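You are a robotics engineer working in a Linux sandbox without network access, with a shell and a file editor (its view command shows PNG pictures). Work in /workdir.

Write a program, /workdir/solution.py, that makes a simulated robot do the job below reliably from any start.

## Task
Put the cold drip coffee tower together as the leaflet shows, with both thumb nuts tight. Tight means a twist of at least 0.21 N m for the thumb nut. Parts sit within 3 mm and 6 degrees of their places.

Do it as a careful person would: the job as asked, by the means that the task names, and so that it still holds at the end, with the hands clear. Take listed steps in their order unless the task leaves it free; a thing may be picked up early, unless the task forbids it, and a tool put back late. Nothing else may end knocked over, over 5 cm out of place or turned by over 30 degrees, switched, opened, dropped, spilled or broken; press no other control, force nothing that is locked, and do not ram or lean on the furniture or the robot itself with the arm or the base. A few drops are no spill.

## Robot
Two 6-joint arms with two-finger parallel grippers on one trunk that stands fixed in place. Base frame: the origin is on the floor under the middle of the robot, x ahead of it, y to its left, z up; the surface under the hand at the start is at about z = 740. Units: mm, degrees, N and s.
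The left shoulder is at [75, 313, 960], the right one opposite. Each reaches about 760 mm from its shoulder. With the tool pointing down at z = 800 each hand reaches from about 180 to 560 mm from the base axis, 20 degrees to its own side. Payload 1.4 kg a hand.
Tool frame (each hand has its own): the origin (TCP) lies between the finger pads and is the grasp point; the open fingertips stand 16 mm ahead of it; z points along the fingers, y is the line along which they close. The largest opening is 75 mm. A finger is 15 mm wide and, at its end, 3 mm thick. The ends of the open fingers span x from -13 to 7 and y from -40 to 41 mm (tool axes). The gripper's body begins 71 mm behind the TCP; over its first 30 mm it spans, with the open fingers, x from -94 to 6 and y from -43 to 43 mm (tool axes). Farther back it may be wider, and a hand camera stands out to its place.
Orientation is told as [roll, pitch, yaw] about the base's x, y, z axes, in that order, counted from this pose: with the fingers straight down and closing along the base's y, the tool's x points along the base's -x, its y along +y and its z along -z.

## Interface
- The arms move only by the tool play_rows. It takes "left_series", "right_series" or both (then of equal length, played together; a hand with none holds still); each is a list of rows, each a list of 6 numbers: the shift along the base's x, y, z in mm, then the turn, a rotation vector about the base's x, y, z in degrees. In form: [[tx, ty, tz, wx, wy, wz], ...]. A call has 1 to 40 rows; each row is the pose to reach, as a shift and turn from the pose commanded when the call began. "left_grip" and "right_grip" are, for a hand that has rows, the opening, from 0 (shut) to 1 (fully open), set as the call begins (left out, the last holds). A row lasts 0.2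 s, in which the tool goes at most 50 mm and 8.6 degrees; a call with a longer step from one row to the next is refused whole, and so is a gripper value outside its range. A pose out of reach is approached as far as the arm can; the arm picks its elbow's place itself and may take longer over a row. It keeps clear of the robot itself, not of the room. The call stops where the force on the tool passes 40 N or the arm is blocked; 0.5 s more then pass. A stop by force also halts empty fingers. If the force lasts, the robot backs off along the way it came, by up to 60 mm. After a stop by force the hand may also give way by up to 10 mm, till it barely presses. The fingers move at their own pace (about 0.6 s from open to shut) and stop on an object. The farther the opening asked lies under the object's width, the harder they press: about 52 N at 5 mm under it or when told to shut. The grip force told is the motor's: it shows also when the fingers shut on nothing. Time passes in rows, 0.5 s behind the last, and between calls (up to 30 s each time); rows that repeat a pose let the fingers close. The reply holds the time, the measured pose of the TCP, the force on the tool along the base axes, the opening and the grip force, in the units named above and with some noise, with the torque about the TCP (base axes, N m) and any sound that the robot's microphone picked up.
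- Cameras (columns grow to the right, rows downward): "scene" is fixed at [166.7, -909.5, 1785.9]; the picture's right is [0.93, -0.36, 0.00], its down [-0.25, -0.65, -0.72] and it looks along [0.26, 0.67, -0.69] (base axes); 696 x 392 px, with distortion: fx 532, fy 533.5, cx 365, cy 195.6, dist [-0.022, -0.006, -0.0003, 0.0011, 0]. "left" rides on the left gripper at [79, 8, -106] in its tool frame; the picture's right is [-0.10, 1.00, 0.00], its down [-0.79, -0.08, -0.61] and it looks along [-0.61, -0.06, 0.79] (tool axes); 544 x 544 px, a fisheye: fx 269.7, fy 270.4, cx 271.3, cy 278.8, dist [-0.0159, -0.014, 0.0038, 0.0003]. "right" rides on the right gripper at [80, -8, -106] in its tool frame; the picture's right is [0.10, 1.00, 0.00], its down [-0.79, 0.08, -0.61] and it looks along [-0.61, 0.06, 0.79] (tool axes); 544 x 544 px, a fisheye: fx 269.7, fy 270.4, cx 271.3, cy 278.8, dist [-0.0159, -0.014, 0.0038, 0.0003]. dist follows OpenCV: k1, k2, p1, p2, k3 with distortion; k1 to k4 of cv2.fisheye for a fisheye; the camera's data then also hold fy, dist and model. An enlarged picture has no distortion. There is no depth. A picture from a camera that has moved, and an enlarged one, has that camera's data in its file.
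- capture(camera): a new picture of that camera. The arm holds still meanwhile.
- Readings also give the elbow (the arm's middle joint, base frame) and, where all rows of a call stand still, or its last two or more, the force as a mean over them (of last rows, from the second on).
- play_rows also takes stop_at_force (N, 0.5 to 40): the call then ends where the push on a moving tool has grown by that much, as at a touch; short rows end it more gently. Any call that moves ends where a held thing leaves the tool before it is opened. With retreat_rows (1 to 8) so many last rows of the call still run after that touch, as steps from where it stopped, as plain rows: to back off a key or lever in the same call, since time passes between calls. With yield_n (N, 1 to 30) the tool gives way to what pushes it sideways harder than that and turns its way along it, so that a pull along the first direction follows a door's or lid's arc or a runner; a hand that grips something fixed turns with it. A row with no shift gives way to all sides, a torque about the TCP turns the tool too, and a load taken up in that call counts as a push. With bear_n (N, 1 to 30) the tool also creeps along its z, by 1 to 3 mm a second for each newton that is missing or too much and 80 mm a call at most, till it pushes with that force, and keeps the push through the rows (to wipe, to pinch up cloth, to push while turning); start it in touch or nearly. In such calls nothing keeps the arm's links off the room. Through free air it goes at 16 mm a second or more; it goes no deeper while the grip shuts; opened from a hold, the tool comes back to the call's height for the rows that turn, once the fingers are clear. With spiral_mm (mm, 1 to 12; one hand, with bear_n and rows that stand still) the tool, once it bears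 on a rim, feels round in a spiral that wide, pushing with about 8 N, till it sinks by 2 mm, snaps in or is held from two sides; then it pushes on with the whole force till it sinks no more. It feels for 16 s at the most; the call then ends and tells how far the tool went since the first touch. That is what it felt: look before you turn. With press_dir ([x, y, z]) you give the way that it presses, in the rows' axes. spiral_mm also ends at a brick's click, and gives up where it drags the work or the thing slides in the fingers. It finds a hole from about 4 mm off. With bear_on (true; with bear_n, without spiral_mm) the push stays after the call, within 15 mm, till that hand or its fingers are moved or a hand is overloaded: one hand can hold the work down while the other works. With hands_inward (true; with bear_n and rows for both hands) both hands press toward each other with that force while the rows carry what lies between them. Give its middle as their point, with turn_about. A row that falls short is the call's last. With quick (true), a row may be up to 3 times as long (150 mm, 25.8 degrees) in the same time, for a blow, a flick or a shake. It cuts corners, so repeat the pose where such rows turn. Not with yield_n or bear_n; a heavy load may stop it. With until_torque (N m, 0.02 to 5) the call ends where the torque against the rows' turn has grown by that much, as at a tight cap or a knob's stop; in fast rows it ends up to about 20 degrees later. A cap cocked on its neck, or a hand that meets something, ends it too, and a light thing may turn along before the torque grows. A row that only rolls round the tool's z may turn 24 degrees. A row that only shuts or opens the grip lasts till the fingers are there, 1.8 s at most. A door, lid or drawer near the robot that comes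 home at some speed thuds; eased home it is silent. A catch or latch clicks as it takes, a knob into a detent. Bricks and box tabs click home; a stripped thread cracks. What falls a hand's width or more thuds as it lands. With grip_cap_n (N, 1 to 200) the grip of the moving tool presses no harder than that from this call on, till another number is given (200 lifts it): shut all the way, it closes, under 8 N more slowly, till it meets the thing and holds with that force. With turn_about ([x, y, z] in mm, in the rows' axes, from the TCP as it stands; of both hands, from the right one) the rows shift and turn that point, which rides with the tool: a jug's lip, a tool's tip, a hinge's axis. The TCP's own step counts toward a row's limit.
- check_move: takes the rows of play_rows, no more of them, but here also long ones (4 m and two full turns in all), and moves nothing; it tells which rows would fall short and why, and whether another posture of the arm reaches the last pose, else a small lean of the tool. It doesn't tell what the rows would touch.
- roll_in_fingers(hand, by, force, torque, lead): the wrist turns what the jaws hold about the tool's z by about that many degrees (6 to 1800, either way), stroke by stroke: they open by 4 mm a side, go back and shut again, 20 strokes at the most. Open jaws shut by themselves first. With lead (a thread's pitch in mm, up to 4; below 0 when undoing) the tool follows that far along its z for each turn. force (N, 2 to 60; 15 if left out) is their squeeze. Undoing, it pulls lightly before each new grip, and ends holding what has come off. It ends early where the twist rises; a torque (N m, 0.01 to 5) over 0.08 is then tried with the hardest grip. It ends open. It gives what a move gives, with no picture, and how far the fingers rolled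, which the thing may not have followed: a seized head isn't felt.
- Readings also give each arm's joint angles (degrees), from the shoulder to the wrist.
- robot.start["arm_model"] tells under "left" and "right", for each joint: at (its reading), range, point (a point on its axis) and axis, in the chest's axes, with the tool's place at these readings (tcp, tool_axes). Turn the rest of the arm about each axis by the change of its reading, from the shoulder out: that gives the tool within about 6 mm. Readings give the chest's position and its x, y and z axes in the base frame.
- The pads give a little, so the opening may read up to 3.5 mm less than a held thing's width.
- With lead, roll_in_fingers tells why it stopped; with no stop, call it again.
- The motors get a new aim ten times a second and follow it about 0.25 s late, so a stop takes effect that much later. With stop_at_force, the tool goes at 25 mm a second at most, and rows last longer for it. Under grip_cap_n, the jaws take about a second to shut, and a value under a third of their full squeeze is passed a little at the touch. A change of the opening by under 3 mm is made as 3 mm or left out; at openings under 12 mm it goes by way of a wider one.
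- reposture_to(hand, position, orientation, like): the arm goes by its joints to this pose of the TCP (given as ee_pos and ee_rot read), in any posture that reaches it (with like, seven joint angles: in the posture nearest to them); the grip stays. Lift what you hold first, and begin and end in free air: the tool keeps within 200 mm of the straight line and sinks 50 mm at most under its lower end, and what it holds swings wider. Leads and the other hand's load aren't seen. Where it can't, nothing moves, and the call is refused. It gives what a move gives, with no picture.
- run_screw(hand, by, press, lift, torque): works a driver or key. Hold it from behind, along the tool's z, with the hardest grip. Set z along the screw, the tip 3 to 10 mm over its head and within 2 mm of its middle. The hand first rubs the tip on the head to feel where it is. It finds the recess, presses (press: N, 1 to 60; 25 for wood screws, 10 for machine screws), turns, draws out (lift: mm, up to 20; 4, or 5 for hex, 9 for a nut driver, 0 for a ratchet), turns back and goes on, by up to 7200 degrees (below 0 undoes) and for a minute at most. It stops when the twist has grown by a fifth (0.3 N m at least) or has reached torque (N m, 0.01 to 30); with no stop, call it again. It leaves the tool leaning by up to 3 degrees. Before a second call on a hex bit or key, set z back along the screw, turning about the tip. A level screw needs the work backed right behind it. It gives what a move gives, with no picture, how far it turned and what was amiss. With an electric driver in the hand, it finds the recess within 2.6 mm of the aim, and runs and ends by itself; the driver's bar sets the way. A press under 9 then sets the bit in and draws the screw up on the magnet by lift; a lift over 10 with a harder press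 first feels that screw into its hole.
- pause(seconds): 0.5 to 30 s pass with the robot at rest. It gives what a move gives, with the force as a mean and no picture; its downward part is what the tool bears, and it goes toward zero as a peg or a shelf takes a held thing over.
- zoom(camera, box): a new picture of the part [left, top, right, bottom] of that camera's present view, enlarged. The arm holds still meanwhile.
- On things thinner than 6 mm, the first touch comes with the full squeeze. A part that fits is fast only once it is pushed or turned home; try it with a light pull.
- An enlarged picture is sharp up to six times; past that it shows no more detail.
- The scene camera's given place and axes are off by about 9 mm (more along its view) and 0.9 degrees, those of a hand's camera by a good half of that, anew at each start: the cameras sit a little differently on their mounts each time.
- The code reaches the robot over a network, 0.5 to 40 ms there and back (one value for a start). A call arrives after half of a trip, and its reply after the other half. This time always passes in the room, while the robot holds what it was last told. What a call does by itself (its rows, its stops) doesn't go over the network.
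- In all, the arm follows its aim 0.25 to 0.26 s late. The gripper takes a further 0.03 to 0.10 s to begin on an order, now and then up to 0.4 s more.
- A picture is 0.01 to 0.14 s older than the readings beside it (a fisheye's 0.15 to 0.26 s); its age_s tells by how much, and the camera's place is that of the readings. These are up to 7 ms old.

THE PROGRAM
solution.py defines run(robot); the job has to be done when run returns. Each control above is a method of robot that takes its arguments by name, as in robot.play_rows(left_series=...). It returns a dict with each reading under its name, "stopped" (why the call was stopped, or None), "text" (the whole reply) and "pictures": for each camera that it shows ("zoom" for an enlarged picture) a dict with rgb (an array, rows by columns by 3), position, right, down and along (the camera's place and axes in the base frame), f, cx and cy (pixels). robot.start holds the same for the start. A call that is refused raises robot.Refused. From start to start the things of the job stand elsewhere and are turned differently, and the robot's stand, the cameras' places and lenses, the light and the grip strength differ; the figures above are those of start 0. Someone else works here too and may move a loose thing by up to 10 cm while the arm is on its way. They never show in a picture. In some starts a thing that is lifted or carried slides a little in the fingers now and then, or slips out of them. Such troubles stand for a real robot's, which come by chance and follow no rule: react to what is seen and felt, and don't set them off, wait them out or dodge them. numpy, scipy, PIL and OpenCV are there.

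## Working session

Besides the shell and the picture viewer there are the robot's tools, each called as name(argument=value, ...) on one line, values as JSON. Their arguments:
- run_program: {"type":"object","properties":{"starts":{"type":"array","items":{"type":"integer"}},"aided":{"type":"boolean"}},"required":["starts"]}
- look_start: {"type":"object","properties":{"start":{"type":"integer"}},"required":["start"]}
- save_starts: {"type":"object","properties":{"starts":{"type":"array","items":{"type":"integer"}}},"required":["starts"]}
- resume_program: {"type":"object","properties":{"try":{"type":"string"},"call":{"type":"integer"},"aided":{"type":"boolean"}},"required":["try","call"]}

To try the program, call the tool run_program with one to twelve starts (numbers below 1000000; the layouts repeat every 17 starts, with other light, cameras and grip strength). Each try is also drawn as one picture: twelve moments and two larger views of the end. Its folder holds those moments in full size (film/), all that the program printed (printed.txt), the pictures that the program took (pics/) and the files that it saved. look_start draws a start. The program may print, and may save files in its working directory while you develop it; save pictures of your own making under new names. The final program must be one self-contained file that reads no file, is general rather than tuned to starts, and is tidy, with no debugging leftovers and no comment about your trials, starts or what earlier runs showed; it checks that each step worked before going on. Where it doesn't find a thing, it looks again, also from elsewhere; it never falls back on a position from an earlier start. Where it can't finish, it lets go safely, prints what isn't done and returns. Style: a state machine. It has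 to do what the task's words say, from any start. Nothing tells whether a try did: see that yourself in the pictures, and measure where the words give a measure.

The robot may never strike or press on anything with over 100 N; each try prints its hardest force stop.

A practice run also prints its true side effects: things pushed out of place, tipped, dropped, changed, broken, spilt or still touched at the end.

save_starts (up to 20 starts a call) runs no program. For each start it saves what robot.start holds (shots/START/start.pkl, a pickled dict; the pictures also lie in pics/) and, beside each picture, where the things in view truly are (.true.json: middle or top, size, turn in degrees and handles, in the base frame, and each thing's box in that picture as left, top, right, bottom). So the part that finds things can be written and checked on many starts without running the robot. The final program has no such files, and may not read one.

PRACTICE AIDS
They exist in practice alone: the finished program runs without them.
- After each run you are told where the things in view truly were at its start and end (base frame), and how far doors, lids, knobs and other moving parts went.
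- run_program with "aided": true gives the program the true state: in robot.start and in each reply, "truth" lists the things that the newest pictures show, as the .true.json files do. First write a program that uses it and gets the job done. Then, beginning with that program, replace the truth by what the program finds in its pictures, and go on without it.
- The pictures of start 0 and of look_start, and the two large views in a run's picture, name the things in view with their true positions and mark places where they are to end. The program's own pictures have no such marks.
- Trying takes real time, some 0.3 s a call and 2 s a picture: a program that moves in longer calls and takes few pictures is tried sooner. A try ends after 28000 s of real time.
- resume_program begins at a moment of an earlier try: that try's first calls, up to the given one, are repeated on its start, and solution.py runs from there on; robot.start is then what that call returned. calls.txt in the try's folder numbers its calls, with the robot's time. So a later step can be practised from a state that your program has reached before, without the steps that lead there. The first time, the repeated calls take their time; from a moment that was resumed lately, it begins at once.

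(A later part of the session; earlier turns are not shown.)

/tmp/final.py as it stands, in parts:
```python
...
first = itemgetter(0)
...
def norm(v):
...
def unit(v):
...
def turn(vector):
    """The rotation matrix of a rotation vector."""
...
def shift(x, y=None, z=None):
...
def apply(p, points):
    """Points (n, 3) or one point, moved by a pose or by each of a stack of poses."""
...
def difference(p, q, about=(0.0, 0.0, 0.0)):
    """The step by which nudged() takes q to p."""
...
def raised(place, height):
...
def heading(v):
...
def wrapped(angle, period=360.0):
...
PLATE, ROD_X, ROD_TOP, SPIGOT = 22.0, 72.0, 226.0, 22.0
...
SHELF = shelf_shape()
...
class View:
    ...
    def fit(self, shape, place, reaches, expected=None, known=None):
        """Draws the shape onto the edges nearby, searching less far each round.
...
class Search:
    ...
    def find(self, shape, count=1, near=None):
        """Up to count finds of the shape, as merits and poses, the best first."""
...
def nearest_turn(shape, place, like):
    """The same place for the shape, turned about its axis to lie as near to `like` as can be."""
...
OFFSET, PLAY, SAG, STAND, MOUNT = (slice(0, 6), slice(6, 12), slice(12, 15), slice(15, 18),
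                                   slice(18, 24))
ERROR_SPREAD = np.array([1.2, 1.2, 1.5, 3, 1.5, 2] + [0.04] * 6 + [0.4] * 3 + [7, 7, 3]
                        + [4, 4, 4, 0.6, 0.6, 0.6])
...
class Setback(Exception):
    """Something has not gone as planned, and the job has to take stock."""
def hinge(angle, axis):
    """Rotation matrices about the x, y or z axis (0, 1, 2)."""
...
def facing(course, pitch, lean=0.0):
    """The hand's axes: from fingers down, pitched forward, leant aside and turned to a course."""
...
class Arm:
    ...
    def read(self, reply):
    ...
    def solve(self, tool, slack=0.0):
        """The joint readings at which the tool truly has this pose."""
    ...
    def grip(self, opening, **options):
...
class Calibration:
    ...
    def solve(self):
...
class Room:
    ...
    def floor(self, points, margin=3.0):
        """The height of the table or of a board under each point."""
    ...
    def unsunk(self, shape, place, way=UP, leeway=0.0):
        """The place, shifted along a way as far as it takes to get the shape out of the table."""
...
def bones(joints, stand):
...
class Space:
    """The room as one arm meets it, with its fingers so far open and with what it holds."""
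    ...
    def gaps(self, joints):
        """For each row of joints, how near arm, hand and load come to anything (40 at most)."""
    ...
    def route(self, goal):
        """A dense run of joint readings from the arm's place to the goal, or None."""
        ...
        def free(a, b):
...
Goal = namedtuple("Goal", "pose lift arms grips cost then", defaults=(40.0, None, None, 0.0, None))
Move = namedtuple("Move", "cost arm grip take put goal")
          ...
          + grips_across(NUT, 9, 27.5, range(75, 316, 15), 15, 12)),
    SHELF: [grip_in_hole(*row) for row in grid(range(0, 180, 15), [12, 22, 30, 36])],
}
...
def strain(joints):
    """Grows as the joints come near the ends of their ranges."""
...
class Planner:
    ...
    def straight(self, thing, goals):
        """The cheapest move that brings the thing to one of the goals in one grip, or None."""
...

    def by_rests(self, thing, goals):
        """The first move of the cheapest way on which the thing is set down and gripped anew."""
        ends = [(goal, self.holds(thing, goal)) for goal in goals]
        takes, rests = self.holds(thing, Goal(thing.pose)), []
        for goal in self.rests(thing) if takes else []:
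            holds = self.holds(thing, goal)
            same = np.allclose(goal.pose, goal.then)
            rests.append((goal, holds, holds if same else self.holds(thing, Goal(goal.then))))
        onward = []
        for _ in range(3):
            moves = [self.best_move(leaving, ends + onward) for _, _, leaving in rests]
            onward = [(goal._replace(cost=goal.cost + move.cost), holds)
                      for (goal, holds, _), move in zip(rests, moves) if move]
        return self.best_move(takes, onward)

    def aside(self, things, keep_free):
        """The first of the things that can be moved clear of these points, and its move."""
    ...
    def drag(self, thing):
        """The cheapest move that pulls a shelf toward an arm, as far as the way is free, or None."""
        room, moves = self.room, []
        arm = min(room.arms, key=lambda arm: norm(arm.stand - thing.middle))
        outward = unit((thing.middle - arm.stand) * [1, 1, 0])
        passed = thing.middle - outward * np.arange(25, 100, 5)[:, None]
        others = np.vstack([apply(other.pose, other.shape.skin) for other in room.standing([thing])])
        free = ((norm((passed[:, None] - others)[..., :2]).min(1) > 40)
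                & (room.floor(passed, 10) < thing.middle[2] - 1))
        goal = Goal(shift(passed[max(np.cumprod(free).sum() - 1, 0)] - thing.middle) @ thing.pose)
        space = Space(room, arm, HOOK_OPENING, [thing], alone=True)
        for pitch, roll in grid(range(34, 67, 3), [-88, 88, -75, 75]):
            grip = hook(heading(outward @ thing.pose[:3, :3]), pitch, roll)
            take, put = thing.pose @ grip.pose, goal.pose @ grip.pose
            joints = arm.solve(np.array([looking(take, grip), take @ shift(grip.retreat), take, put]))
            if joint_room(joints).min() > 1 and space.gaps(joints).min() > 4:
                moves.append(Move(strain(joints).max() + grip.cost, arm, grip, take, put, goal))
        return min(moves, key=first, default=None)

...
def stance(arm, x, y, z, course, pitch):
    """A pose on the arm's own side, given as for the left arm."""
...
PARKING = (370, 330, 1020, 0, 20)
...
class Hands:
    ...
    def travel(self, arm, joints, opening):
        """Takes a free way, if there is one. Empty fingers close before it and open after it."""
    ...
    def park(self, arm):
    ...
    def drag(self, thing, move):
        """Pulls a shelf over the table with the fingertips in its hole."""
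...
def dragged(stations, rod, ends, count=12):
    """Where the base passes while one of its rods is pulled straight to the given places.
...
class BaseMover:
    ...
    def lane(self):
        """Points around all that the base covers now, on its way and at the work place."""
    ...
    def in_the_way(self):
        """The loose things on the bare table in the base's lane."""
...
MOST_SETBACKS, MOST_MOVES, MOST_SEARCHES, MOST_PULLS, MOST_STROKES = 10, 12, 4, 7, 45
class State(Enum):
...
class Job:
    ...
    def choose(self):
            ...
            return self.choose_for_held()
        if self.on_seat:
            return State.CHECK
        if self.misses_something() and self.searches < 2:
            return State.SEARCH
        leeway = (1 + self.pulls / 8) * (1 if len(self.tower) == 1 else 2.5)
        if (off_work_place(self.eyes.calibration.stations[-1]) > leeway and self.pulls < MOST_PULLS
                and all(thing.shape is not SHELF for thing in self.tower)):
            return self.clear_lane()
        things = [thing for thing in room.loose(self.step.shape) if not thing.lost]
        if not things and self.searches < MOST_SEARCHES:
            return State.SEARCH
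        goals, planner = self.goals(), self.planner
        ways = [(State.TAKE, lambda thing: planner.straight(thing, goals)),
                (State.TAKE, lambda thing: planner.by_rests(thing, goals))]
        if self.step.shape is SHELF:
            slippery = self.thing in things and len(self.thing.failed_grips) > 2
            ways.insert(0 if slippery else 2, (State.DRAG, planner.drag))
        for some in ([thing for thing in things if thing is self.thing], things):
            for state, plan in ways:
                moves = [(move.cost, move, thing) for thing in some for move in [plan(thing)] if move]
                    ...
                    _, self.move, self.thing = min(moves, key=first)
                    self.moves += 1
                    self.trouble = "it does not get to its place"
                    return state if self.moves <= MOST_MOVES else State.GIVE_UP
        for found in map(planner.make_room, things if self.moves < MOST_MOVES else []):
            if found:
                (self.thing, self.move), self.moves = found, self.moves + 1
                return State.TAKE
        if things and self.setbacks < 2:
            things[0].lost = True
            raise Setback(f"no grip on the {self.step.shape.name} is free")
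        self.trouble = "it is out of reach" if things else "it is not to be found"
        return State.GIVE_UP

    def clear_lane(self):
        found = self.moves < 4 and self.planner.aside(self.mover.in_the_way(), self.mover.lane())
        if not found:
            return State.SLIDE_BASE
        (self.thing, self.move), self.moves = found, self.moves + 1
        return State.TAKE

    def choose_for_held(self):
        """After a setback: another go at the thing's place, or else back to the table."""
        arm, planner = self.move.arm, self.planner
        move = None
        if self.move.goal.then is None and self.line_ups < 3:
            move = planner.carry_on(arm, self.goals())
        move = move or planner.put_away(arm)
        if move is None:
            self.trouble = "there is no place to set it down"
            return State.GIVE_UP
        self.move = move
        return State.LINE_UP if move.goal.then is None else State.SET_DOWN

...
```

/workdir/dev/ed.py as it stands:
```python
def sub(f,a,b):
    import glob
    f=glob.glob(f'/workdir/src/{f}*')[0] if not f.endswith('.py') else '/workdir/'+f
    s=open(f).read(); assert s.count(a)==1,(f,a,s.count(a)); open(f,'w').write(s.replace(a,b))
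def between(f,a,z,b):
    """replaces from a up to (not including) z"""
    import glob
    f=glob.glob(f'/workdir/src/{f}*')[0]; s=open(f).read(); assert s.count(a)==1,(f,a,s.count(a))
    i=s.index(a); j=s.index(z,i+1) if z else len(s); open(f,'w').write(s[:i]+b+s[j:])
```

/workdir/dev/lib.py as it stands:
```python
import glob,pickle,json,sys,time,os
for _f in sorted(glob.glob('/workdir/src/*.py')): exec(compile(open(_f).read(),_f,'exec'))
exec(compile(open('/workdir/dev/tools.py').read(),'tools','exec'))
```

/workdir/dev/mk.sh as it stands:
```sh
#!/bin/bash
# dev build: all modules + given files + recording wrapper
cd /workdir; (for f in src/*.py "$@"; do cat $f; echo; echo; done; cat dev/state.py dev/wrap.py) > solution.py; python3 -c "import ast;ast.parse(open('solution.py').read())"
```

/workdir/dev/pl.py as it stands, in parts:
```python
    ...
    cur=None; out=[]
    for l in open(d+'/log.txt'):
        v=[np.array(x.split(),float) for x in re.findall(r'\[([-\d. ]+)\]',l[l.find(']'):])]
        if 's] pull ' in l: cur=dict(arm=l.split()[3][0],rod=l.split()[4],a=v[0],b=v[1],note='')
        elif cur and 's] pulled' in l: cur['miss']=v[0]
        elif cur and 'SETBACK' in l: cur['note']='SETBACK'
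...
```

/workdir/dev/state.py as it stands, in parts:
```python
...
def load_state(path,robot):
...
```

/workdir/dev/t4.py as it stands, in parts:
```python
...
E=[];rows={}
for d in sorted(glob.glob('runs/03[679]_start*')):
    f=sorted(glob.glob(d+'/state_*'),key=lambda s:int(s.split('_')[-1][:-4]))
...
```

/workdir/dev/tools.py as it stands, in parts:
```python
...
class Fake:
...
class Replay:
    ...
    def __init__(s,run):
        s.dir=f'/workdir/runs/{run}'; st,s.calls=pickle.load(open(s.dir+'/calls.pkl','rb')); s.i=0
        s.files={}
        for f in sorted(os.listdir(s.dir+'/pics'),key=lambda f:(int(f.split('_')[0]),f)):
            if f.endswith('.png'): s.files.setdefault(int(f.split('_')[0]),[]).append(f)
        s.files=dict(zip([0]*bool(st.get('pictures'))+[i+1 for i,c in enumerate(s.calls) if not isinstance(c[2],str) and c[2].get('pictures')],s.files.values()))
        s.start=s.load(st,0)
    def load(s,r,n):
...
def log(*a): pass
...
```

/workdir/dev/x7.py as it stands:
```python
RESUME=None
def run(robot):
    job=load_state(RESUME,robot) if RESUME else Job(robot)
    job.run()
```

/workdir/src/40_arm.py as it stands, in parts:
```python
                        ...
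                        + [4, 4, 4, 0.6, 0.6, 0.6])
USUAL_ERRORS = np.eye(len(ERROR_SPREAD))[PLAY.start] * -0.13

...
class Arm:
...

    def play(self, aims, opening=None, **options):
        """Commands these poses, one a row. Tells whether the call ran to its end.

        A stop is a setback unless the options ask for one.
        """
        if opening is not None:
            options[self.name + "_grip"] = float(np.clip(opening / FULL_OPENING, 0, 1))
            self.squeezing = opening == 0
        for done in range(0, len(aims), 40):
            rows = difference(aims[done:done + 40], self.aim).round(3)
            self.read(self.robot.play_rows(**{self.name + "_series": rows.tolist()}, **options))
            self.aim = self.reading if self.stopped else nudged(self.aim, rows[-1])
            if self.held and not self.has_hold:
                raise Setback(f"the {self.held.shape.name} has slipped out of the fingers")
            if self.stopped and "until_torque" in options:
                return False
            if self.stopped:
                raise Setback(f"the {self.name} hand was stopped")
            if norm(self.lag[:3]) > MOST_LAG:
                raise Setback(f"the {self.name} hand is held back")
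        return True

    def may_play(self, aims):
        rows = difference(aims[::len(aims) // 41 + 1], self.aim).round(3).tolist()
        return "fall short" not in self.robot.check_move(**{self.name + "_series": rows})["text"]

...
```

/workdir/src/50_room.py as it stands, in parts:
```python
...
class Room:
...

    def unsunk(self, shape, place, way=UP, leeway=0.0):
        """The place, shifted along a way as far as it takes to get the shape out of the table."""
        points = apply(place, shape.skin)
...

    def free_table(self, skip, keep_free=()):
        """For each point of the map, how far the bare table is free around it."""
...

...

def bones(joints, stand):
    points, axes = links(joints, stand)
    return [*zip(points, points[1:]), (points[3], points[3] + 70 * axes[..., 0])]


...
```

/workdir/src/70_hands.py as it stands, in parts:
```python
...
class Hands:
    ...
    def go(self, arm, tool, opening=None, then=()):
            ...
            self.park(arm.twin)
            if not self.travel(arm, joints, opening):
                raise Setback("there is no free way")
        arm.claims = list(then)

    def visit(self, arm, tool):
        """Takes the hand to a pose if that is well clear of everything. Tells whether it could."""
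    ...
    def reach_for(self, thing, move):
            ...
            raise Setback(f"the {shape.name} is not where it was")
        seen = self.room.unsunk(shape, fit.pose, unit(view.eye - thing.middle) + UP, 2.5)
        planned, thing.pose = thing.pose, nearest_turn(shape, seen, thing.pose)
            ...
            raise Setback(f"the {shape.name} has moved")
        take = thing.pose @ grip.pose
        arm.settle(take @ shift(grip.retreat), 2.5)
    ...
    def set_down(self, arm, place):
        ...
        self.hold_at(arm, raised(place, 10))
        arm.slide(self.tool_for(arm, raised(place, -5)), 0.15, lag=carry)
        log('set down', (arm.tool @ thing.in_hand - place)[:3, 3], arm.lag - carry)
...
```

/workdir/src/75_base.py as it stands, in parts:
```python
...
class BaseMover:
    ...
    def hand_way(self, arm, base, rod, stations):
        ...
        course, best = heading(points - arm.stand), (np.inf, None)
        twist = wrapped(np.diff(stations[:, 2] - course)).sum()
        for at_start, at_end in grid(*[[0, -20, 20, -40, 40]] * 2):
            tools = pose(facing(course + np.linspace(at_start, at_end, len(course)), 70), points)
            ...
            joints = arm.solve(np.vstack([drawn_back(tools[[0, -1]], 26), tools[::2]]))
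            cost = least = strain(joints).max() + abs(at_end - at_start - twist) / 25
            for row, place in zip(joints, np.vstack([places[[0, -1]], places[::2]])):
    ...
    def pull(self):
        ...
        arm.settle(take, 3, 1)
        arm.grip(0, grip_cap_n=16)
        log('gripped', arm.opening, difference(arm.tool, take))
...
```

```bash
cd /workdir && export OMP_NUM_THREADS=1 OPENBLAS_NUM_THREADS=1; python3 dev/pl.py 039 > /tmp/pl.txt; cat > dev/t1.py <<'E'
exec(open('dev/lib.py').read())
import re
P=[]
for l in open('/tmp/pl.txt'):
    v=[np.array(x.split(),float) for x in re.findall(r'\[(.*?)\]',l)]
    if v and 'SETB' not in l: P.append((int(l[1:3]),v[0],v[1]+v[2]))
for T in (80,90,100,110,120,132):
    TRAIL=T; e=[]
    for rod,a,b in P:
        end=b[:2]+ROD_X*rod*hinge(b[2],2)[:2,0]
        e.append(wrapped(dragged(a,rod,end)[0][-1,2]-b[2]))
    print(T,np.round(e).astype(int),np.std(e).round(1))
print([int(dragged(a,rod,b[:2]+ROD_X*rod*hinge(b[2],2)[:2,0])[1]) for rod,a,b in P])
E
python3 dev/t1.py; cat > dev/t5.py <<'E'
exec(open('dev/lib.py').read())
job=load_state('runs/039_start42/state_336.pkl',Fake({})); room=job.room; print(job.state,job.move.arm.name)
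for arm in job.arms:
    s=Space(room,arm,arm.opening); g=arm.solve(stance(arm,*PARKING))
    print(arm.name,arm.joints,s.gaps(np.array([arm.joints,g])),len(arm.claims),[s.route(g) is not None for _ in range(2)])
E
python3 dev/t5.py
```

```text
80 [  2  13  32  28  13  -1 -12 -19 -26  -7  -3   4 -13 -28  -7  33  15  -6  25   3  17] 17.8
90 [  4  16  33  22  13  -5 -10 -22 -21  -5  -4   1 -10 -27  -7  32  11  -5  25   6  14] 16.6
100 [  5  19  33  17  12  -8  -7 -24 -16  -4  -5  -2  -8 -25  -8  30   7  -3  26  10  10] 16.0
110 [  7  21  34  12  12 -12  -6 -27 -12  -3  -6  -5  -7 -23  -8  28   4  -2  26  12   8] 15.8
120 [  8  23  34   8  12 -15  -4 -30  -9  -2  -7  -8  -5 -22  -8  26   1  -1  26  15   5] 16.0
132 [ 10  26  35   3  11 -18  -2 -34  -6   0  -8 -11  -4 -20  -8  23  -2   0  26  18   3] 16.5
[0, 0, 0, 11, 0, 0, 0, 2, 45, 0, 0, 0, 5, 0, 94, 0, 0, 12, 0, 0, 6]
State.RECOVER left
left [-18.16 -15.64 142.35  27.66  40.01  50.79] [17.92 40.  ] 0 [True, True]
right [52.15 29.18 98.88 43.27  6.16 22.73] [ 3.82 40.  ] 2 [True, True]
```

```bash
cd /workdir && export OMP_NUM_THREADS=1 OPENBLAS_NUM_THREADS=1; cat > dev/t1.py <<'E'
exec(open('dev/lib.py').read())
import re
for d in sorted(glob.glob('runs/03[679]_start*')):
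    if not os.path.exists(d+'/calls.pkl'): continue
    st,calls=pickle.load(open(d+'/calls.pkl','rb')); cur=None; out=[]
    for l in open(d+'/log.txt'):
        v=[np.array(x.split(),float) for x in re.findall(r'\[([-\d. ]+)\]',l[l.find(']'):])]
        if 's] pull ' in l: cur=dict(arm=l.split()[3],a=v[0],b=v[1])
        elif cur and 's] pulled' in l and 'h' not in cur:
            n=int(l[1:].split()[0]); c=[]
            for k in (n-2,n-1):
                r,p,y=calls[k][2][cur['arm']+'_ee_rot']; c.append(heading(facing(y,-p,r)[:,2]))
            cur['h']=wrapped(c[1]-c[0])
        elif cur and 's] base ' in l: cur['got']=v[0]
        elif cur and 'got' in cur and 'CHOOSE' in l:
            if 'h' in cur: out.append(f"({wrapped(cur['b'][2]-cur['a'][2]):.0f} h{cur['h']:.0f} ={wrapped(cur['got'][2]-cur['a'][2]):.0f})")
            cur=None
    print(d[5:],*out)
E
python3 dev/t1.py
```

```text
036_start1 (14 h10 =-1) (-43 h16 =-44)
036_start3 (-58 h-31 =-57) (59 h3 =55) (-1 h1 =0)
036_start6 (55 h-9 =54) (-65 h-3 =-62)
037_start0 (-18 h32 =-7) (-57 h-3 =-55)
037_start10 (-36 h-43 =-18) (3 h-1 =9) (36 h23 =33) (-6 h-14 =-20) (20 h22 =16)
037_start13 (-57 h-26 =-75) (18 h-3 =12) (68 h3 =68)
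037_start2 (-41 h17 =-32) (-58 h-7 =-59)
037_start4 (4 h27 =10) (-84 h32 =-76)
037_start5 (-67 h-49 =-80) (74 h-36 =68)
037_start8 (39 h27 =65) (-16 h1 =-11) (-50 h-3 =-48)
039_start36 (-41 h-25 =-49) (-41 h-28 =-64) (-7 h-2 =-39) (59 h54 =54)
039_start41 (14 h23 =1) (56 h54 =73) (-16 h-22 =-14)
039_start42 (79 h3 =110) (-28 h-21 =-19) (-17 h5 =-12)
039_start43 (22 h24 =28) (46 h30 =55) (-12 h-3 =-9)
039_start44 (-36 h-23 =-17) (2 h-1 =8) (72 h26 =48) (45 h41 =42) (-12 h-1 =-9)
039_start46 (-4 h-13 =-28) (-48 h-30 =-63) (20 h25 =18)
```

```bash
cd /workdir && export OMP_NUM_THREADS=1 OPENBLAS_NUM_THREADS=1; python3 - <<'E'
exec(open('/workdir/dev/ed.py').read())
sub('75','''        twist = wrapped(np.diff(stations[:, 2] - course)).sum()
''','')
sub('75',' + abs(at_end - at_start - twist) / 25','')
sub('75','grip_cap_n=16','grip_cap_n=25')
sub('50','''def bones(joints, stand):
''','''def bones(joints, stand):
    """The ends of the arm's links, and of the motor that stands out in front of the wrist."""
''')
sub('50','points[3] + 70 * axes','points[3] - 70 * axes')
between('50','    def unsunk','    def free_table','''    def unsunk(self, shape, place):
        """The place, raised as far as it takes to get the shape out of the table."""
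        points = apply(place, shape.skin)
        return raised(place, max((self.floor(points, -5) - points[:, 2]).max(), 0))

''')
between('70','        seen = self.room.unsunk','        take = thing.pose @ grip.pose','''        planned, thing.pose = thing.pose, nearest_turn(shape, fit.pose, thing.pose)
        if norm(difference(thing.pose, planned, shape.middle) * [1, 1, 0.7, 1.5, 1.5, 1]) > 24:
            thing.pose = self.room.unsunk(shape, thing.pose)
            raise Setback(f"the {shape.name} has moved")
''')
sub('70','raised(place, -5)), 0.15','raised(place, -8)), 0.15')
sub('70','''            if not self.travel(arm, joints, opening):
                raise Setback("there is no free way")
        arm.claims''','''            if not self.travel(arm, joints, opening):
                self.park(arm)
                if not self.travel(arm, joints, opening):
                    raise Setback("there is no free way")
        arm.claims''')
sub('40','''    def play(self, aims''','''    def rows_to(self, aims):
        """The rows for these poses. Their turns go on smoothly past half a turn."""
        rows = difference(aims, self.aim)
        for before, row in zip(rows[:, 3:], rows[1:, 3:]):
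            if norm(row - before) > 200:
                row -= 360 * unit(row)
        return rows.round(3)

    def play(self, aims''')
sub('40','rows = difference(aims[done:done + 40], self.aim).round(3)','rows = self.rows_to(aims[done:done + 40])')
sub('40','rows = difference(aims[::len(aims) // 41 + 1], self.aim).round(3).tolist()','rows = self.rows_to(aims[::len(aims) // 41 + 1]).tolist()')
sub('40','''USUAL_ERRORS = np.eye(len(ERROR_SPREAD))[PLAY.start] * -0.13''','''USUAL_ERRORS = np.array([0] * 6 + [-0.11, -0.03, -0.02, 0, -0.08, 0] + [0.45] * 3 + [0] * 9)''')
E
python3 - <<'E'
for n in (40,41,80,81,82,120,121,122,123): print(n,len(range(n)[::n//41+1]),end='; ')
E
python3 dev/tp.py tower; python3 dev/tp.py layouts $(seq 0 16)
```

```text
40 40; 41 21; 80 40; 81 41; 82 28; 120 40; 121 41; 122 41; 123 31; [100.   0.] 50 arafe:2 leeve:4 leeve:3 shelf:2 r cup:2 sieve:3 leeve:2 leeve:2 shelf:2 b nut:4(144@15) b nut:4(132@35) tank:2 lid:2
[100.   0.] 90 arafe:3 leeve:3 leeve:3 shelf:2 r cup:2 sieve:3 leeve:2 leeve:2 shelf:2 b nut:4(141@25) b nut:4(141@25) tank:2 lid:2
[100.   0.] 130 arafe:2 leeve:3 leeve:4 shelf:2 r cup:2 sieve:3 leeve:2 leeve:2 shelf:2 b nut:4(132@35) b nut:4(144@15) tank:2 lid:2
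[71. 71.] 50 arafe:2 leeve:3 leeve:3 shelf:2 r cup:2 sieve:3 leeve:3 leeve:2 shelf:2 b nut:3(141@15) b nut:4(126@15) tank:2 lid:2
[71. 71.] 90 arafe:3 leeve:3 leeve:4 shelf:2 r cup:2 sieve:3 leeve:2 leeve:2 shelf:2 b nut:4(129@25) b nut:3(162@15) tank:2 lid:2
[71. 71.] 130 arafe:3 leeve:3 leeve:4 shelf:2 r cup:3 sieve:3 leeve:2 leeve:3 shelf:2 b nut:4(132@35) b nut:4(162@15) tank:2 lid:2
[  0. 100.] 50 arafe:2 leeve:4 leeve:4 shelf:2 r cup:2 sieve:3 leeve:3 leeve:3 shelf:2 b nut:3(159@15) b nut:3(162@15) tank:2 lid:2
[  0. 100.] 90 arafe:3 leeve:4 leeve:5 shelf:2 r cup:2 sieve:3 leeve:2 leeve:3 shelf:2 b nut:4(162@15) b nut:3(159@15) tank:2 lid:2
[  0. 100.] 130 arafe:3 leeve:3 leeve:5 shelf:2 r cup:3 sieve:3 leeve:2 leeve:3 shelf:2 b nut:4(141@15) b nut:4(159@15) tank:2 lid:2
[-71.  71.] 50 arafe:3 leeve:5 leeve:4 shelf:2 r cup:2 sieve:3 leeve:3 leeve:3 shelf:2 b nut:4(159@15) b nut:3(159@15) tank:2 lid:2
[-71.  71.] 90 arafe:3 leeve:4 leeve:6 shelf:2 r cup:3 sieve:3 leeve:2 leeve:3 shelf:2 b nut:4(159@15) b nut:4(159@15) tank:2 lid:2
[-71.  71.] 130 arafe:3 leeve:4 leeve:-- shelf:2 r cup:3 sieve:3 leeve:3 leeve:3 shelf:2 b nut:4(159@15) b nut:4(159@15) tank:2 lid:2
[-100.    0.] 50 arafe:3 leeve:-- leeve:4 shelf:2 r cup:3 sieve:3 leeve:3 leeve:3 shelf:2 b nut:4(159@15) b nut:3(159@15) tank:2 lid:2
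[-100.    0.] 90 arafe:3 leeve:5 leeve:5 shelf:2 r cup:3 sieve:3 leeve:3 leeve:3 shelf:2 b nut:4(159@15) b nut:4(159@15) tank:2 lid:2
[-100.    0.] 130 arafe:3 leeve:4 leeve:-- shelf:2 r cup:3 sieve:3 leeve:3 leeve:3 shelf:2 b nut:3(159@15) b nut:4(159@15) tank:2 lid:2
0 drag 16s
1 drag 16s
2 **filter cup:it is out of reach** 17s
3 b nut:51>90 b nut:28>15 60s
4 **thumb nut:it is out of reach** 20s
5 r cup:28>70 38s
6 18s
7 17s
8 tank:28>90 23s
9 18s
10 **thumb nut:it is out of reach** 20s
11 17s
12 b nut:49>90 b nut:28>15 62s
13 tank:28>90 25s
14 r cup:23>0 drag tank:29>90 42s
15 **thumb nut:it is out of reach** 19s
16 18s
```

```bash
cd /workdir && export OMP_NUM_THREADS=1 OPENBLAS_NUM_THREADS=1; python3 - <<'E'
exec(open('/workdir/dev/ed.py').read())
sub('40','len(aims) // 41 + 1','len(aims) // 40 + 1')
sub('55','[12, 22, 30, 36]','[12, 22, 30, 36, 42, 46]')
sub('55','''        goal = Goal(shift(passed[max(np.cumprod(free).sum() - 1, 0)] - thing.middle) @ thing.pose)
''','''        if not free[0]:
            return None
        goal = Goal(shift(passed[np.cumprod(free).sum() - 1] - thing.middle) @ thing.pose)
''')
sub('55','np.arange(25, 100, 5)','np.arange(20, 100, 5)')
sub('55','''    def by_rests(self, thing, goals):''','''    def straight_or_drag(self, thing, goals):
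        """As straight(), but a shelf that is hard to grip is first pulled nearer."""
        move = self.straight(thing, goals)
        if thing.shape is SHELF and (not move or move.grip.cost > 3 or len(thing.failed_grips) > 2):
            return self.drag(thing) or move
        return move

    def by_rests(self, thing, goals):''')
sub('55','''                moves.append(Move(strain(joints).max() + grip.cost, arm, grip, take, put, goal))''',
'''                cost = strain(joints).max() + grip.cost + self.SETTING_DOWN
                moves.append(Move(cost, arm, grip, take, put, goal))''')
between('90','''        goals, planner = self.goals(), self.planner''','''        if things and self.setbacks < 2:''','''        found = self.next_move(things)
        if found:
            return self.begin_move(*found)
''')
between('90','''    def clear_lane''','''    def choose_for_held''','''    def next_move(self, things):
        """A thing and a move that get this step further. The thing last handled comes first."""
        goals, planner = self.goals(), self.planner
        for some in ([thing for thing in things if thing is self.thing], things):
            for plan in (planner.straight_or_drag, planner.by_rests):
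                moves = [(thing, move) for thing in some for move in [plan(thing, goals)] if move]
                if moves:
                    return min(moves, key=lambda pair: pair[1].cost)
        return next(filter(None, map(planner.make_room, things)), None)

    def begin_move(self, thing, move):
        self.thing, self.move, self.moves = thing, move, self.moves + 1
        if self.moves > MOST_MOVES:
            self.trouble = "it does not get to its place"
            return State.GIVE_UP
        return State.DRAG if move.grip.opening == move.grip.width else State.TAKE

''')
sub('90','''            return self.clear_lane()
''','''            found = self.moves < 4 and self.planner.aside(self.mover.in_the_way(), self.mover.lane())
            return self.begin_move(*found) if found else State.SLIDE_BASE
''')
E
python3 dev/tp.py far; python3 dev/tp.py layouts 0 1 7 14; bash dev/mk.sh dev/x7.py; python3 dev/final.py /tmp/final.py
```

```text
720 312 100 12 (np.float64(75.0), np.float64(42.0)) None
745 312 100 NONE None (24, (np.float64(46.0), np.float64(88.0)), array([715.  , 311.47, 740.  ]))
782 312 100 NONE None (27, (np.float64(58.0), np.float64(88.0)), array([717.01, 310.92, 740.  ]))
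800 330 20 NONE None (29, (np.float64(61.0), np.float64(88.0)), array([715.07, 326.56, 740.  ]))
810 300 90 NONE None None
770 420 60 NONE None None
740 200 80 NONE None (24, (np.float64(49.0), np.float64(-88.0)), array([715.27, 203.64, 740.  ]))
0 drag 18s
1 drag 19s
7 drag 19s
14 r cup:23>0 drag tank:29>90 44s
unused in search {'merit'}
undefined set()
never used set() set() set() {'force'}
2878 lines; 4 over 110
```

run_program(starts=[35,45,48,49,50,59])

```text
start 35: the program ran to its end; ended at 1651 s after 1601 calls; force stops 0; side effects: none; picture: runs/040_start35/film.png
truly, at the start (base frame, mm): dripper base middle [477.0, 40.0, 853.0], turned -44.0 degrees; pillar sleeve middle [470.0, 350.0, 791.0], turned -90.0 degrees; pillar sleeve middle [449.0, -272.0, 791.0], turned -94.0 degrees; dripper shelf middle [707.0, 300.0, 754.0], turned 84.0 degrees; pillar sleeve middle [470.0, 280.0, 791.0], turned -90.0 degrees; pillar sleeve middle [454.0, -202.0, 791.0], turned -94.0 degrees; dripper shelf middle [574.0, 310.0, 754.0], turned -113.0 degrees; small carafe middle [518.0, -188.0, 781.0], turned -162.0 degrees; filter cup middle [667.0, -235.0, 776.0], turned 94.0 degrees; coffee sieve middle [620.0, -321.0, 772.0], turned 103.0 degrees; dripper tank middle [627.0, -136.0, 789.0], turned 4.0 degrees; knobbed lid middle [537.0, -309.0, 763.0], turned 101.0 degrees; thumb nut middle [425.0, 281.0, 750.0], turned -115.0 degrees; thumb nut middle [432.0, -138.0, 756.0], turned -94.0 degrees; dripper frame board middle [570.0, 280.0, 753.0], turned -90.0 degrees; dripper cup board middle [554.0, -210.0, 753.0], turned -94.0 degrees
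truly, at the end (base frame, mm): dripper base middle [319.0, 5.0, 853.0], turned -90.0 degrees; pillar sleeve middle [318.0, 76.0, 903.0], turned -150.0 degrees; pillar sleeve middle [319.0, -67.0, 903.0], turned -75.0 degrees; dripper shelf middle [319.0, 5.0, 952.0], turned 90.0 degrees; pillar sleeve middle [318.0, 76.0, 805.0], turned 167.0 degrees; pillar sleeve middle [319.0, -67.0, 805.0], turned -3.0 degrees; dripper shelf middle [319.0, 4.0, 854.0], turned -90.0 degrees; small carafe middle [319.0, 4.0, 795.0], turned -164.0 degrees; filter cup middle [318.0, 5.0, 866.0], turned 77.0 degrees; coffee sieve middle [318.0, 5.0, 888.0], turned 120.0 degrees; dripper tank middle [319.0, 5.0, 977.0], turned 42.0 degrees; knobbed lid middle [320.0, 6.0, 1025.0], turned 154.0 degrees; thumb nut middle [318.0, 77.0, 966.0], turned -7.0 degrees; thumb nut middle [319.0, -67.0, 966.0], turned 67.0 degrees; dripper frame board middle [571.0, 279.0, 753.0], turned -90.0 degrees; dripper cup board middle [554.0, -210.0, 753.0], turned -94.0 degrees

start 45: the program ran to its end; ended at 1591 s after 1529 calls; force stops 0; side effects: none; picture: runs/040_start45/film.png
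truly, at the start (base frame, mm): dripper base middle [479.0, -54.0, 853.0], turned -94.0 degrees; pillar sleeve middle [410.0, 293.0, 791.0], turned -98.0 degrees; pillar sleeve middle [404.0, -375.0, 791.0], turned -89.0 degrees; dripper shelf middle [634.0, 247.0, 754.0], turned -176.0 degrees; pillar sleeve middle [401.0, 224.0, 791.0], turned -98.0 degrees; pillar sleeve middle [403.0, -305.0, 791.0], turned -89.0 degrees; dripper shelf middle [474.0, 300.0, 754.0], turned -92.0 degrees; small carafe middle [491.0, -238.0, 781.0], turned -89.0 degrees; filter cup middle [632.0, -332.0, 776.0], turned 120.0 degrees; coffee sieve middle [663.0, -417.0, 764.0], turned 176.0 degrees; dripper tank middle [606.0, -217.0, 789.0], turned -167.0 degrees; knobbed lid middle [494.0, -368.0, 763.0], turned -89.0 degrees; thumb nut middle [537.0, 149.0, 756.0], turned -77.0 degrees; thumb nut middle [428.0, -253.0, 756.0], turned 139.0 degrees; dripper frame board middle [500.0, 210.0, 753.0], turned -98.0 degrees; dripper cup board middle [503.0, -303.0, 753.0], turned -89.0 degrees
truly, at the end (base frame, mm): dripper base middle [327.0, -1.0, 853.0], turned -92.0 degrees; pillar sleeve middle [330.0, 71.0, 903.0], turned -135.0 degrees; pillar sleeve middle [325.0, -73.0, 903.0], turned -29.0 degrees; dripper shelf middle [328.0, -1.0, 952.0], turned 88.0 degrees; pillar sleeve middle [330.0, 71.0, 805.0], turned 169.0 degrees; pillar sleeve middle [325.0, -73.0, 805.0], turned 23.0 degrees; dripper shelf middle [328.0, -1.0, 854.0], turned -92.0 degrees; small carafe middle [328.0, -1.0, 795.0], turned -104.0 degrees; filter cup middle [327.0, 0.0, 866.0], turned 121.0 degrees; coffee sieve middle [327.0, 1.0, 888.0], turned -132.0 degrees; dripper tank middle [329.0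, -1.0, 977.0], turned -128.0 degrees; knobbed lid middle [330.0, -1.0, 1025.0], turned -31.0 degrees; thumb nut middle [330.0, 71.0, 966.0], turned 36.0 degrees; thumb nut middle [325.0, -73.0, 966.0], turned -71.0 degrees; dripper cup board middle [502.0, -303.0, 753.0], turned -89.0 degrees; dripper frame board middle [499.0, 211.0, 753.0], turned -98.0 degrees

start 48: the program ran to its end; ended at 1702 s after 1547 calls; force stops 0; side effects: none; picture: runs/040_start48/film.png
truly, at the start (base frame, mm): dripper base middle [478.0, -218.0, 853.0], turned -178.0 degrees; pillar sleeve middle [477.0, 123.0, 791.0], turned -103.0 degrees; pillar sleeve middle [470.0, -520.0, 791.0], turned -90.0 degrees; dripper shelf middle [669.0, -33.0, 754.0], turned -88.0 degrees; pillar sleeve middle [462.0, 55.0, 791.0], turned -103.0 degrees; pillar sleeve middle [470.0, -450.0, 791.0], turned -90.0 degrees; dripper shelf middle [539.0, 94.0, 754.0], turned 87.0 degrees; small carafe middle [560.0, -385.0, 781.0], turned -90.0 degrees; filter cup middle [684.0, -519.0, 776.0], turned 67.0 degrees; coffee sieve middle [466.0, -351.0, 772.0], turned -109.0 degrees; dripper tank middle [686.0, -263.0, 768.0], turned -5.0 degrees; knobbed lid middle [560.0, -576.0, 760.0], turned 140.0 degrees; thumb nut middle [421.0, 16.0, 756.0], turned -165.0 degrees; thumb nut middle [525.0, -451.0, 756.0], turned -14.0 degrees; dripper cup board middle [570.0, -450.0, 753.0], turned -90.0 degrees
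truly, at the end (base frame, mm): dripper base middle [334.0, 14.0, 853.0], turned 95.0 degrees; pillar sleeve middle [328.0, 86.0, 805.0], turned -155.0 degrees; pillar sleeve middle [328.0, 86.0, 903.0], turned -1.0 degrees; dripper shelf middle [334.0, 14.0, 952.0], turned -85.0 degrees; pillar sleeve middle [340.0, -57.0, 805.0], turned -115.0 degrees; pillar sleeve middle [340.0, -57.0, 903.0], turned -19.0 degrees; dripper shelf middle [334.0, 15.0, 854.0], turned 95.0 degrees; small carafe middle [333.0, 15.0, 795.0], turned -72.0 degrees; filter cup middle [335.0, 15.0, 866.0], turned 100.0 degrees; coffee sieve middle [335.0, 16.0, 888.0], turned -53.0 degrees; dripper tank middle [334.0, 15.0, 977.0], turned -12.0 degrees; knobbed lid middle [334.0, 16.0, 1025.0], turned -124.0 degrees; thumb nut middle [328.0, 86.0, 966.0], turned 35.0 degrees; thumb nut middle [340.0, -58.0, 966.0], turned -156.0 degrees; dripper cup board middle [569.0, -451.0, 753.0], turned -90.0 degrees

start 49: the program ran to its end; ended at 1611 s after 1650 calls; force stops 0; side effects: none; picture: runs/040_start49/film.png
truly, at the start (base frame, mm): dripper base middle [411.0, 41.0, 853.0], turned 10.0 degrees; pillar sleeve middle [430.0, 343.0, 791.0], turned -88.0 degrees; pillar sleeve middle [426.0, -267.0, 791.0], turned -93.0 degrees; dripper shelf middle [647.0, 259.0, 754.0], turned 79.0 degrees; pillar sleeve middle [433.0, 273.0, 791.0], turned -88.0 degrees; pillar sleeve middle [430.0, -198.0, 791.0], turned -93.0 degrees; dripper shelf middle [532.0, 276.0, 754.0], turned -89.0 degrees; small carafe middle [502.0, -119.0, 781.0], turned -43.0 degrees; filter cup middle [657.0, -254.0, 776.0], turned 133.0 degrees; coffee sieve middle [569.0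, -206.0, 772.0], turned -93.0 degrees; dripper tank middle [658.0, -120.0, 789.0], turned -119.0 degrees; knobbed lid middle [531.0, -289.0, 763.0], turned 50.0 degrees; thumb nut middle [376.0, 312.0, 748.0], turned 63.0 degrees; thumb nut middle [389.0, -105.0, 751.0], turned 107.0 degrees; dripper frame board middle [532.0, 276.0, 753.0], turned -88.0 degrees; dripper cup board middle [530.0, -203.0, 753.0], turned -93.0 degrees
truly, at the end (base frame, mm): dripper base middle [326.0, 7.0, 853.0], turned -87.0 degrees; pillar sleeve middle [322.0, 78.0, 903.0], turned -130.0 degrees; pillar sleeve middle [331.0, -65.0, 903.0], turned -59.0 degrees; dripper shelf middle [326.0, 7.0, 952.0], turned 93.0 degrees; pillar sleeve middle [322.0, 79.0, 805.0], turned 150.0 degrees; pillar sleeve middle [331.0, -65.0, 805.0], turned 1.0 degrees; dripper shelf middle [327.0, 7.0, 854.0], turned -87.0 degrees; small carafe middle [326.0, 7.0, 795.0], turned -60.0 degrees; filter cup middle [328.0, 8.0, 866.0], turned 129.0 degrees; coffee sieve middle [328.0, 9.0, 888.0], turned -53.0 degrees; dripper tank middle [327.0, 8.0, 977.0], turned -78.0 degrees; knobbed lid middle [327.0, 8.0, 1025.0], turned 98.0 degrees; thumb nut middle [322.0, 79.0, 966.0], turned 174.0 degrees; thumb nut middle [331.0, -65.0, 966.0], turned -85.0 degrees; dripper frame board middle [532.0, 276.0, 753.0], turned -88.0 degrees; dripper cup board middle [530.0, -204.0, 753.0], turned -93.0 degrees

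start 50: the program ran to its end; ended at 1043 s after 1084 calls; force stops 0; side effects: none; picture: runs/040_start50/film.png
truly, at the start (base frame, mm): dripper base middle [430.0, 44.0, 853.0], turned -83.0 degrees; pillar sleeve middle [420.0, 350.0, 791.0], turned -90.0 degrees; pillar sleeve middle [420.0, -270.0, 791.0], turned -90.0 degrees; dripper shelf middle [626.0, 173.0, 754.0], turned -84.0 degrees; pillar sleeve middle [420.0, 280.0, 791.0], turned -90.0 degrees; pillar sleeve middle [420.0, -200.0, 791.0], turned -90.0 degrees; dripper shelf middle [496.0, 402.0, 753.0], turned -89.0 degrees; small carafe middle [490.0, -122.0, 781.0], turned 144.0 degrees; filter cup middle [696.0, -263.0, 767.0], turned -97.0 degrees; coffee sieve middle [440.0, -324.0, 769.0], turned 86.0 degrees; dripper tank middle [599.0, -165.0, 789.0], turned 21.0 degrees; knobbed lid middle [552.0, -265.0, 763.0], turned 4.0 degrees; thumb nut middle [449.0, 237.0, 756.0], turned -53.0 degrees; thumb nut middle [484.0, -196.0, 756.0], turned -105.0 degrees; dripper frame board middle [520.0, 280.0, 753.0], turned -90.0 degrees; dripper cup board middle [520.0, -200.0, 753.0], turned -90.0 degrees
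truly, at the end (base frame, mm): dripper base middle [320.0, 35.0, 853.0], turned -31.0 degrees; pillar sleeve middle [420.0, 350.0, 791.0], turned -90.0 degrees; pillar sleeve middle [419.0, -268.0, 791.0], turned -90.0 degrees; dripper shelf middle [250.0, -73.0, 746.0], turned -59.0 degrees; pillar sleeve middle [259.0, 72.0, 805.0], turned 136.0 degrees; pillar sleeve middle [382.0, -2.0, 805.0], turned 65.0 degrees; dripper shelf middle [320.0, 35.0, 854.0], turned -31.0 degrees; small carafe middle [320.0, 35.0, 795.0], turned 30.0 degrees; filter cup middle [696.0, -263.0, 767.0], turned -97.0 degrees; coffee sieve middle [440.0, -323.0, 769.0], turned 86.0 degrees; dripper tank middle [599.0, -164.0, 789.0], turned 21.0 degrees; knobbed lid middle [552.0, -264.0, 763.0], turned 4.0 degrees; thumb nut middle [449.0, 237.0, 756.0], turned -53.0 degrees; thumb nut middle [484.0, -195.0, 756.0], turned -105.0 degrees; dripper frame board middle [520.0, 280.0, 753.0], turned -90.0 degrees; dripper cup board middle [520.0, -199.0, 753.0], turned -91.0 degrees
Not done: shelf (it is out of reach)
Not done: filter cup (it is out of reach)
Not done: sieve (it is out of reach)
Not done: sleeve (it is out of reach)
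Not done: sleeve (it is out of reach)
Not done: shelf (it is out of reach)
Not done: thumb nut (it is out of reach)
Not done: thumb nut (it is out of reach)
Not done: tank (it is out of reach)
Not done: lid (it is out of reach)

start 59: the program ran to its end; ended at 2004 s after 1971 calls; force stops 0; side effects: none; picture: runs/040_start59/film.png
truly, at the start (base frame, mm): dripper base middle [486.0, -161.0, 853.0], turned -89.0 degrees; pillar sleeve middle [403.0, 178.0, 791.0], turned -94.0 degrees; pillar sleeve middle [424.0, -481.0, 791.0], turned -87.0 degrees; dripper shelf middle [623.0, 57.0, 754.0], turned -101.0 degrees; pillar sleeve middle [399.0, 108.0, 791.0], turned -94.0 degrees; pillar sleeve middle [420.0, -412.0, 791.0], turned -87.0 degrees; dripper shelf middle [521.0, 149.0, 754.0], turned 82.0 degrees; small carafe middle [507.0, -342.0, 781.0], turned -87.0 degrees; filter cup middle [341.0, -326.0, 766.0], turned -151.0 degrees; coffee sieve middle [504.0, -436.0, 772.0], turned 23.0 degrees; dripper tank middle [695.0, -363.0, 773.0], turned 102.0 degrees; knobbed lid middle [516.0, -525.0, 762.0], turned 39.0 degrees; thumb nut middle [422.0, 8.0, 756.0], turned -87.0 degrees; thumb nut middle [576.0, -325.0, 756.0], turned 86.0 degrees; dripper frame board middle [498.0, 101.0, 753.0], turned -94.0 degrees; dripper cup board middle [520.0, -407.0, 753.0], turned -87.0 degrees
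truly, at the end (base frame, mm): dripper base middle [292.0, 12.0, 853.0], turned -79.0 degrees; pillar sleeve middle [278.0, 83.0, 805.0], turned -130.0 degrees; pillar sleeve middle [306.0, -58.0, 805.0], turned 1.0 degrees; dripper shelf middle [292.0, 13.0, 952.0], turned -79.0 degrees; pillar sleeve middle [278.0, 83.0, 903.0], turned -105.0 degrees; pillar sleeve middle [306.0, -58.0, 903.0], turned -14.0 degrees; dripper shelf middle [292.0, 13.0, 854.0], turned 101.0 degrees; small carafe middle [292.0, 12.0, 795.0], turned 12.0 degrees; filter cup middle [293.0, 14.0, 866.0], turned 3.0 degrees; coffee sieve middle [293.0, 15.0, 888.0], turned 118.0 degrees; dripper tank middle [293.0, 13.0, 977.0], turned -137.0 degrees; knobbed lid middle [294.0, 13.0, 1025.0], turned 137.0 degrees; thumb nut middle [306.0, -58.0, 966.0], turned 37.0 degrees; thumb nut middle [278.0, 83.0, 966.0], turned -95.0 degrees; dripper cup board middle [520.0, -407.0, 753.0], turned -87.0 degrees; dripper frame board middle [498.0, 102.0, 753.0], turned -94.0 degrees
```

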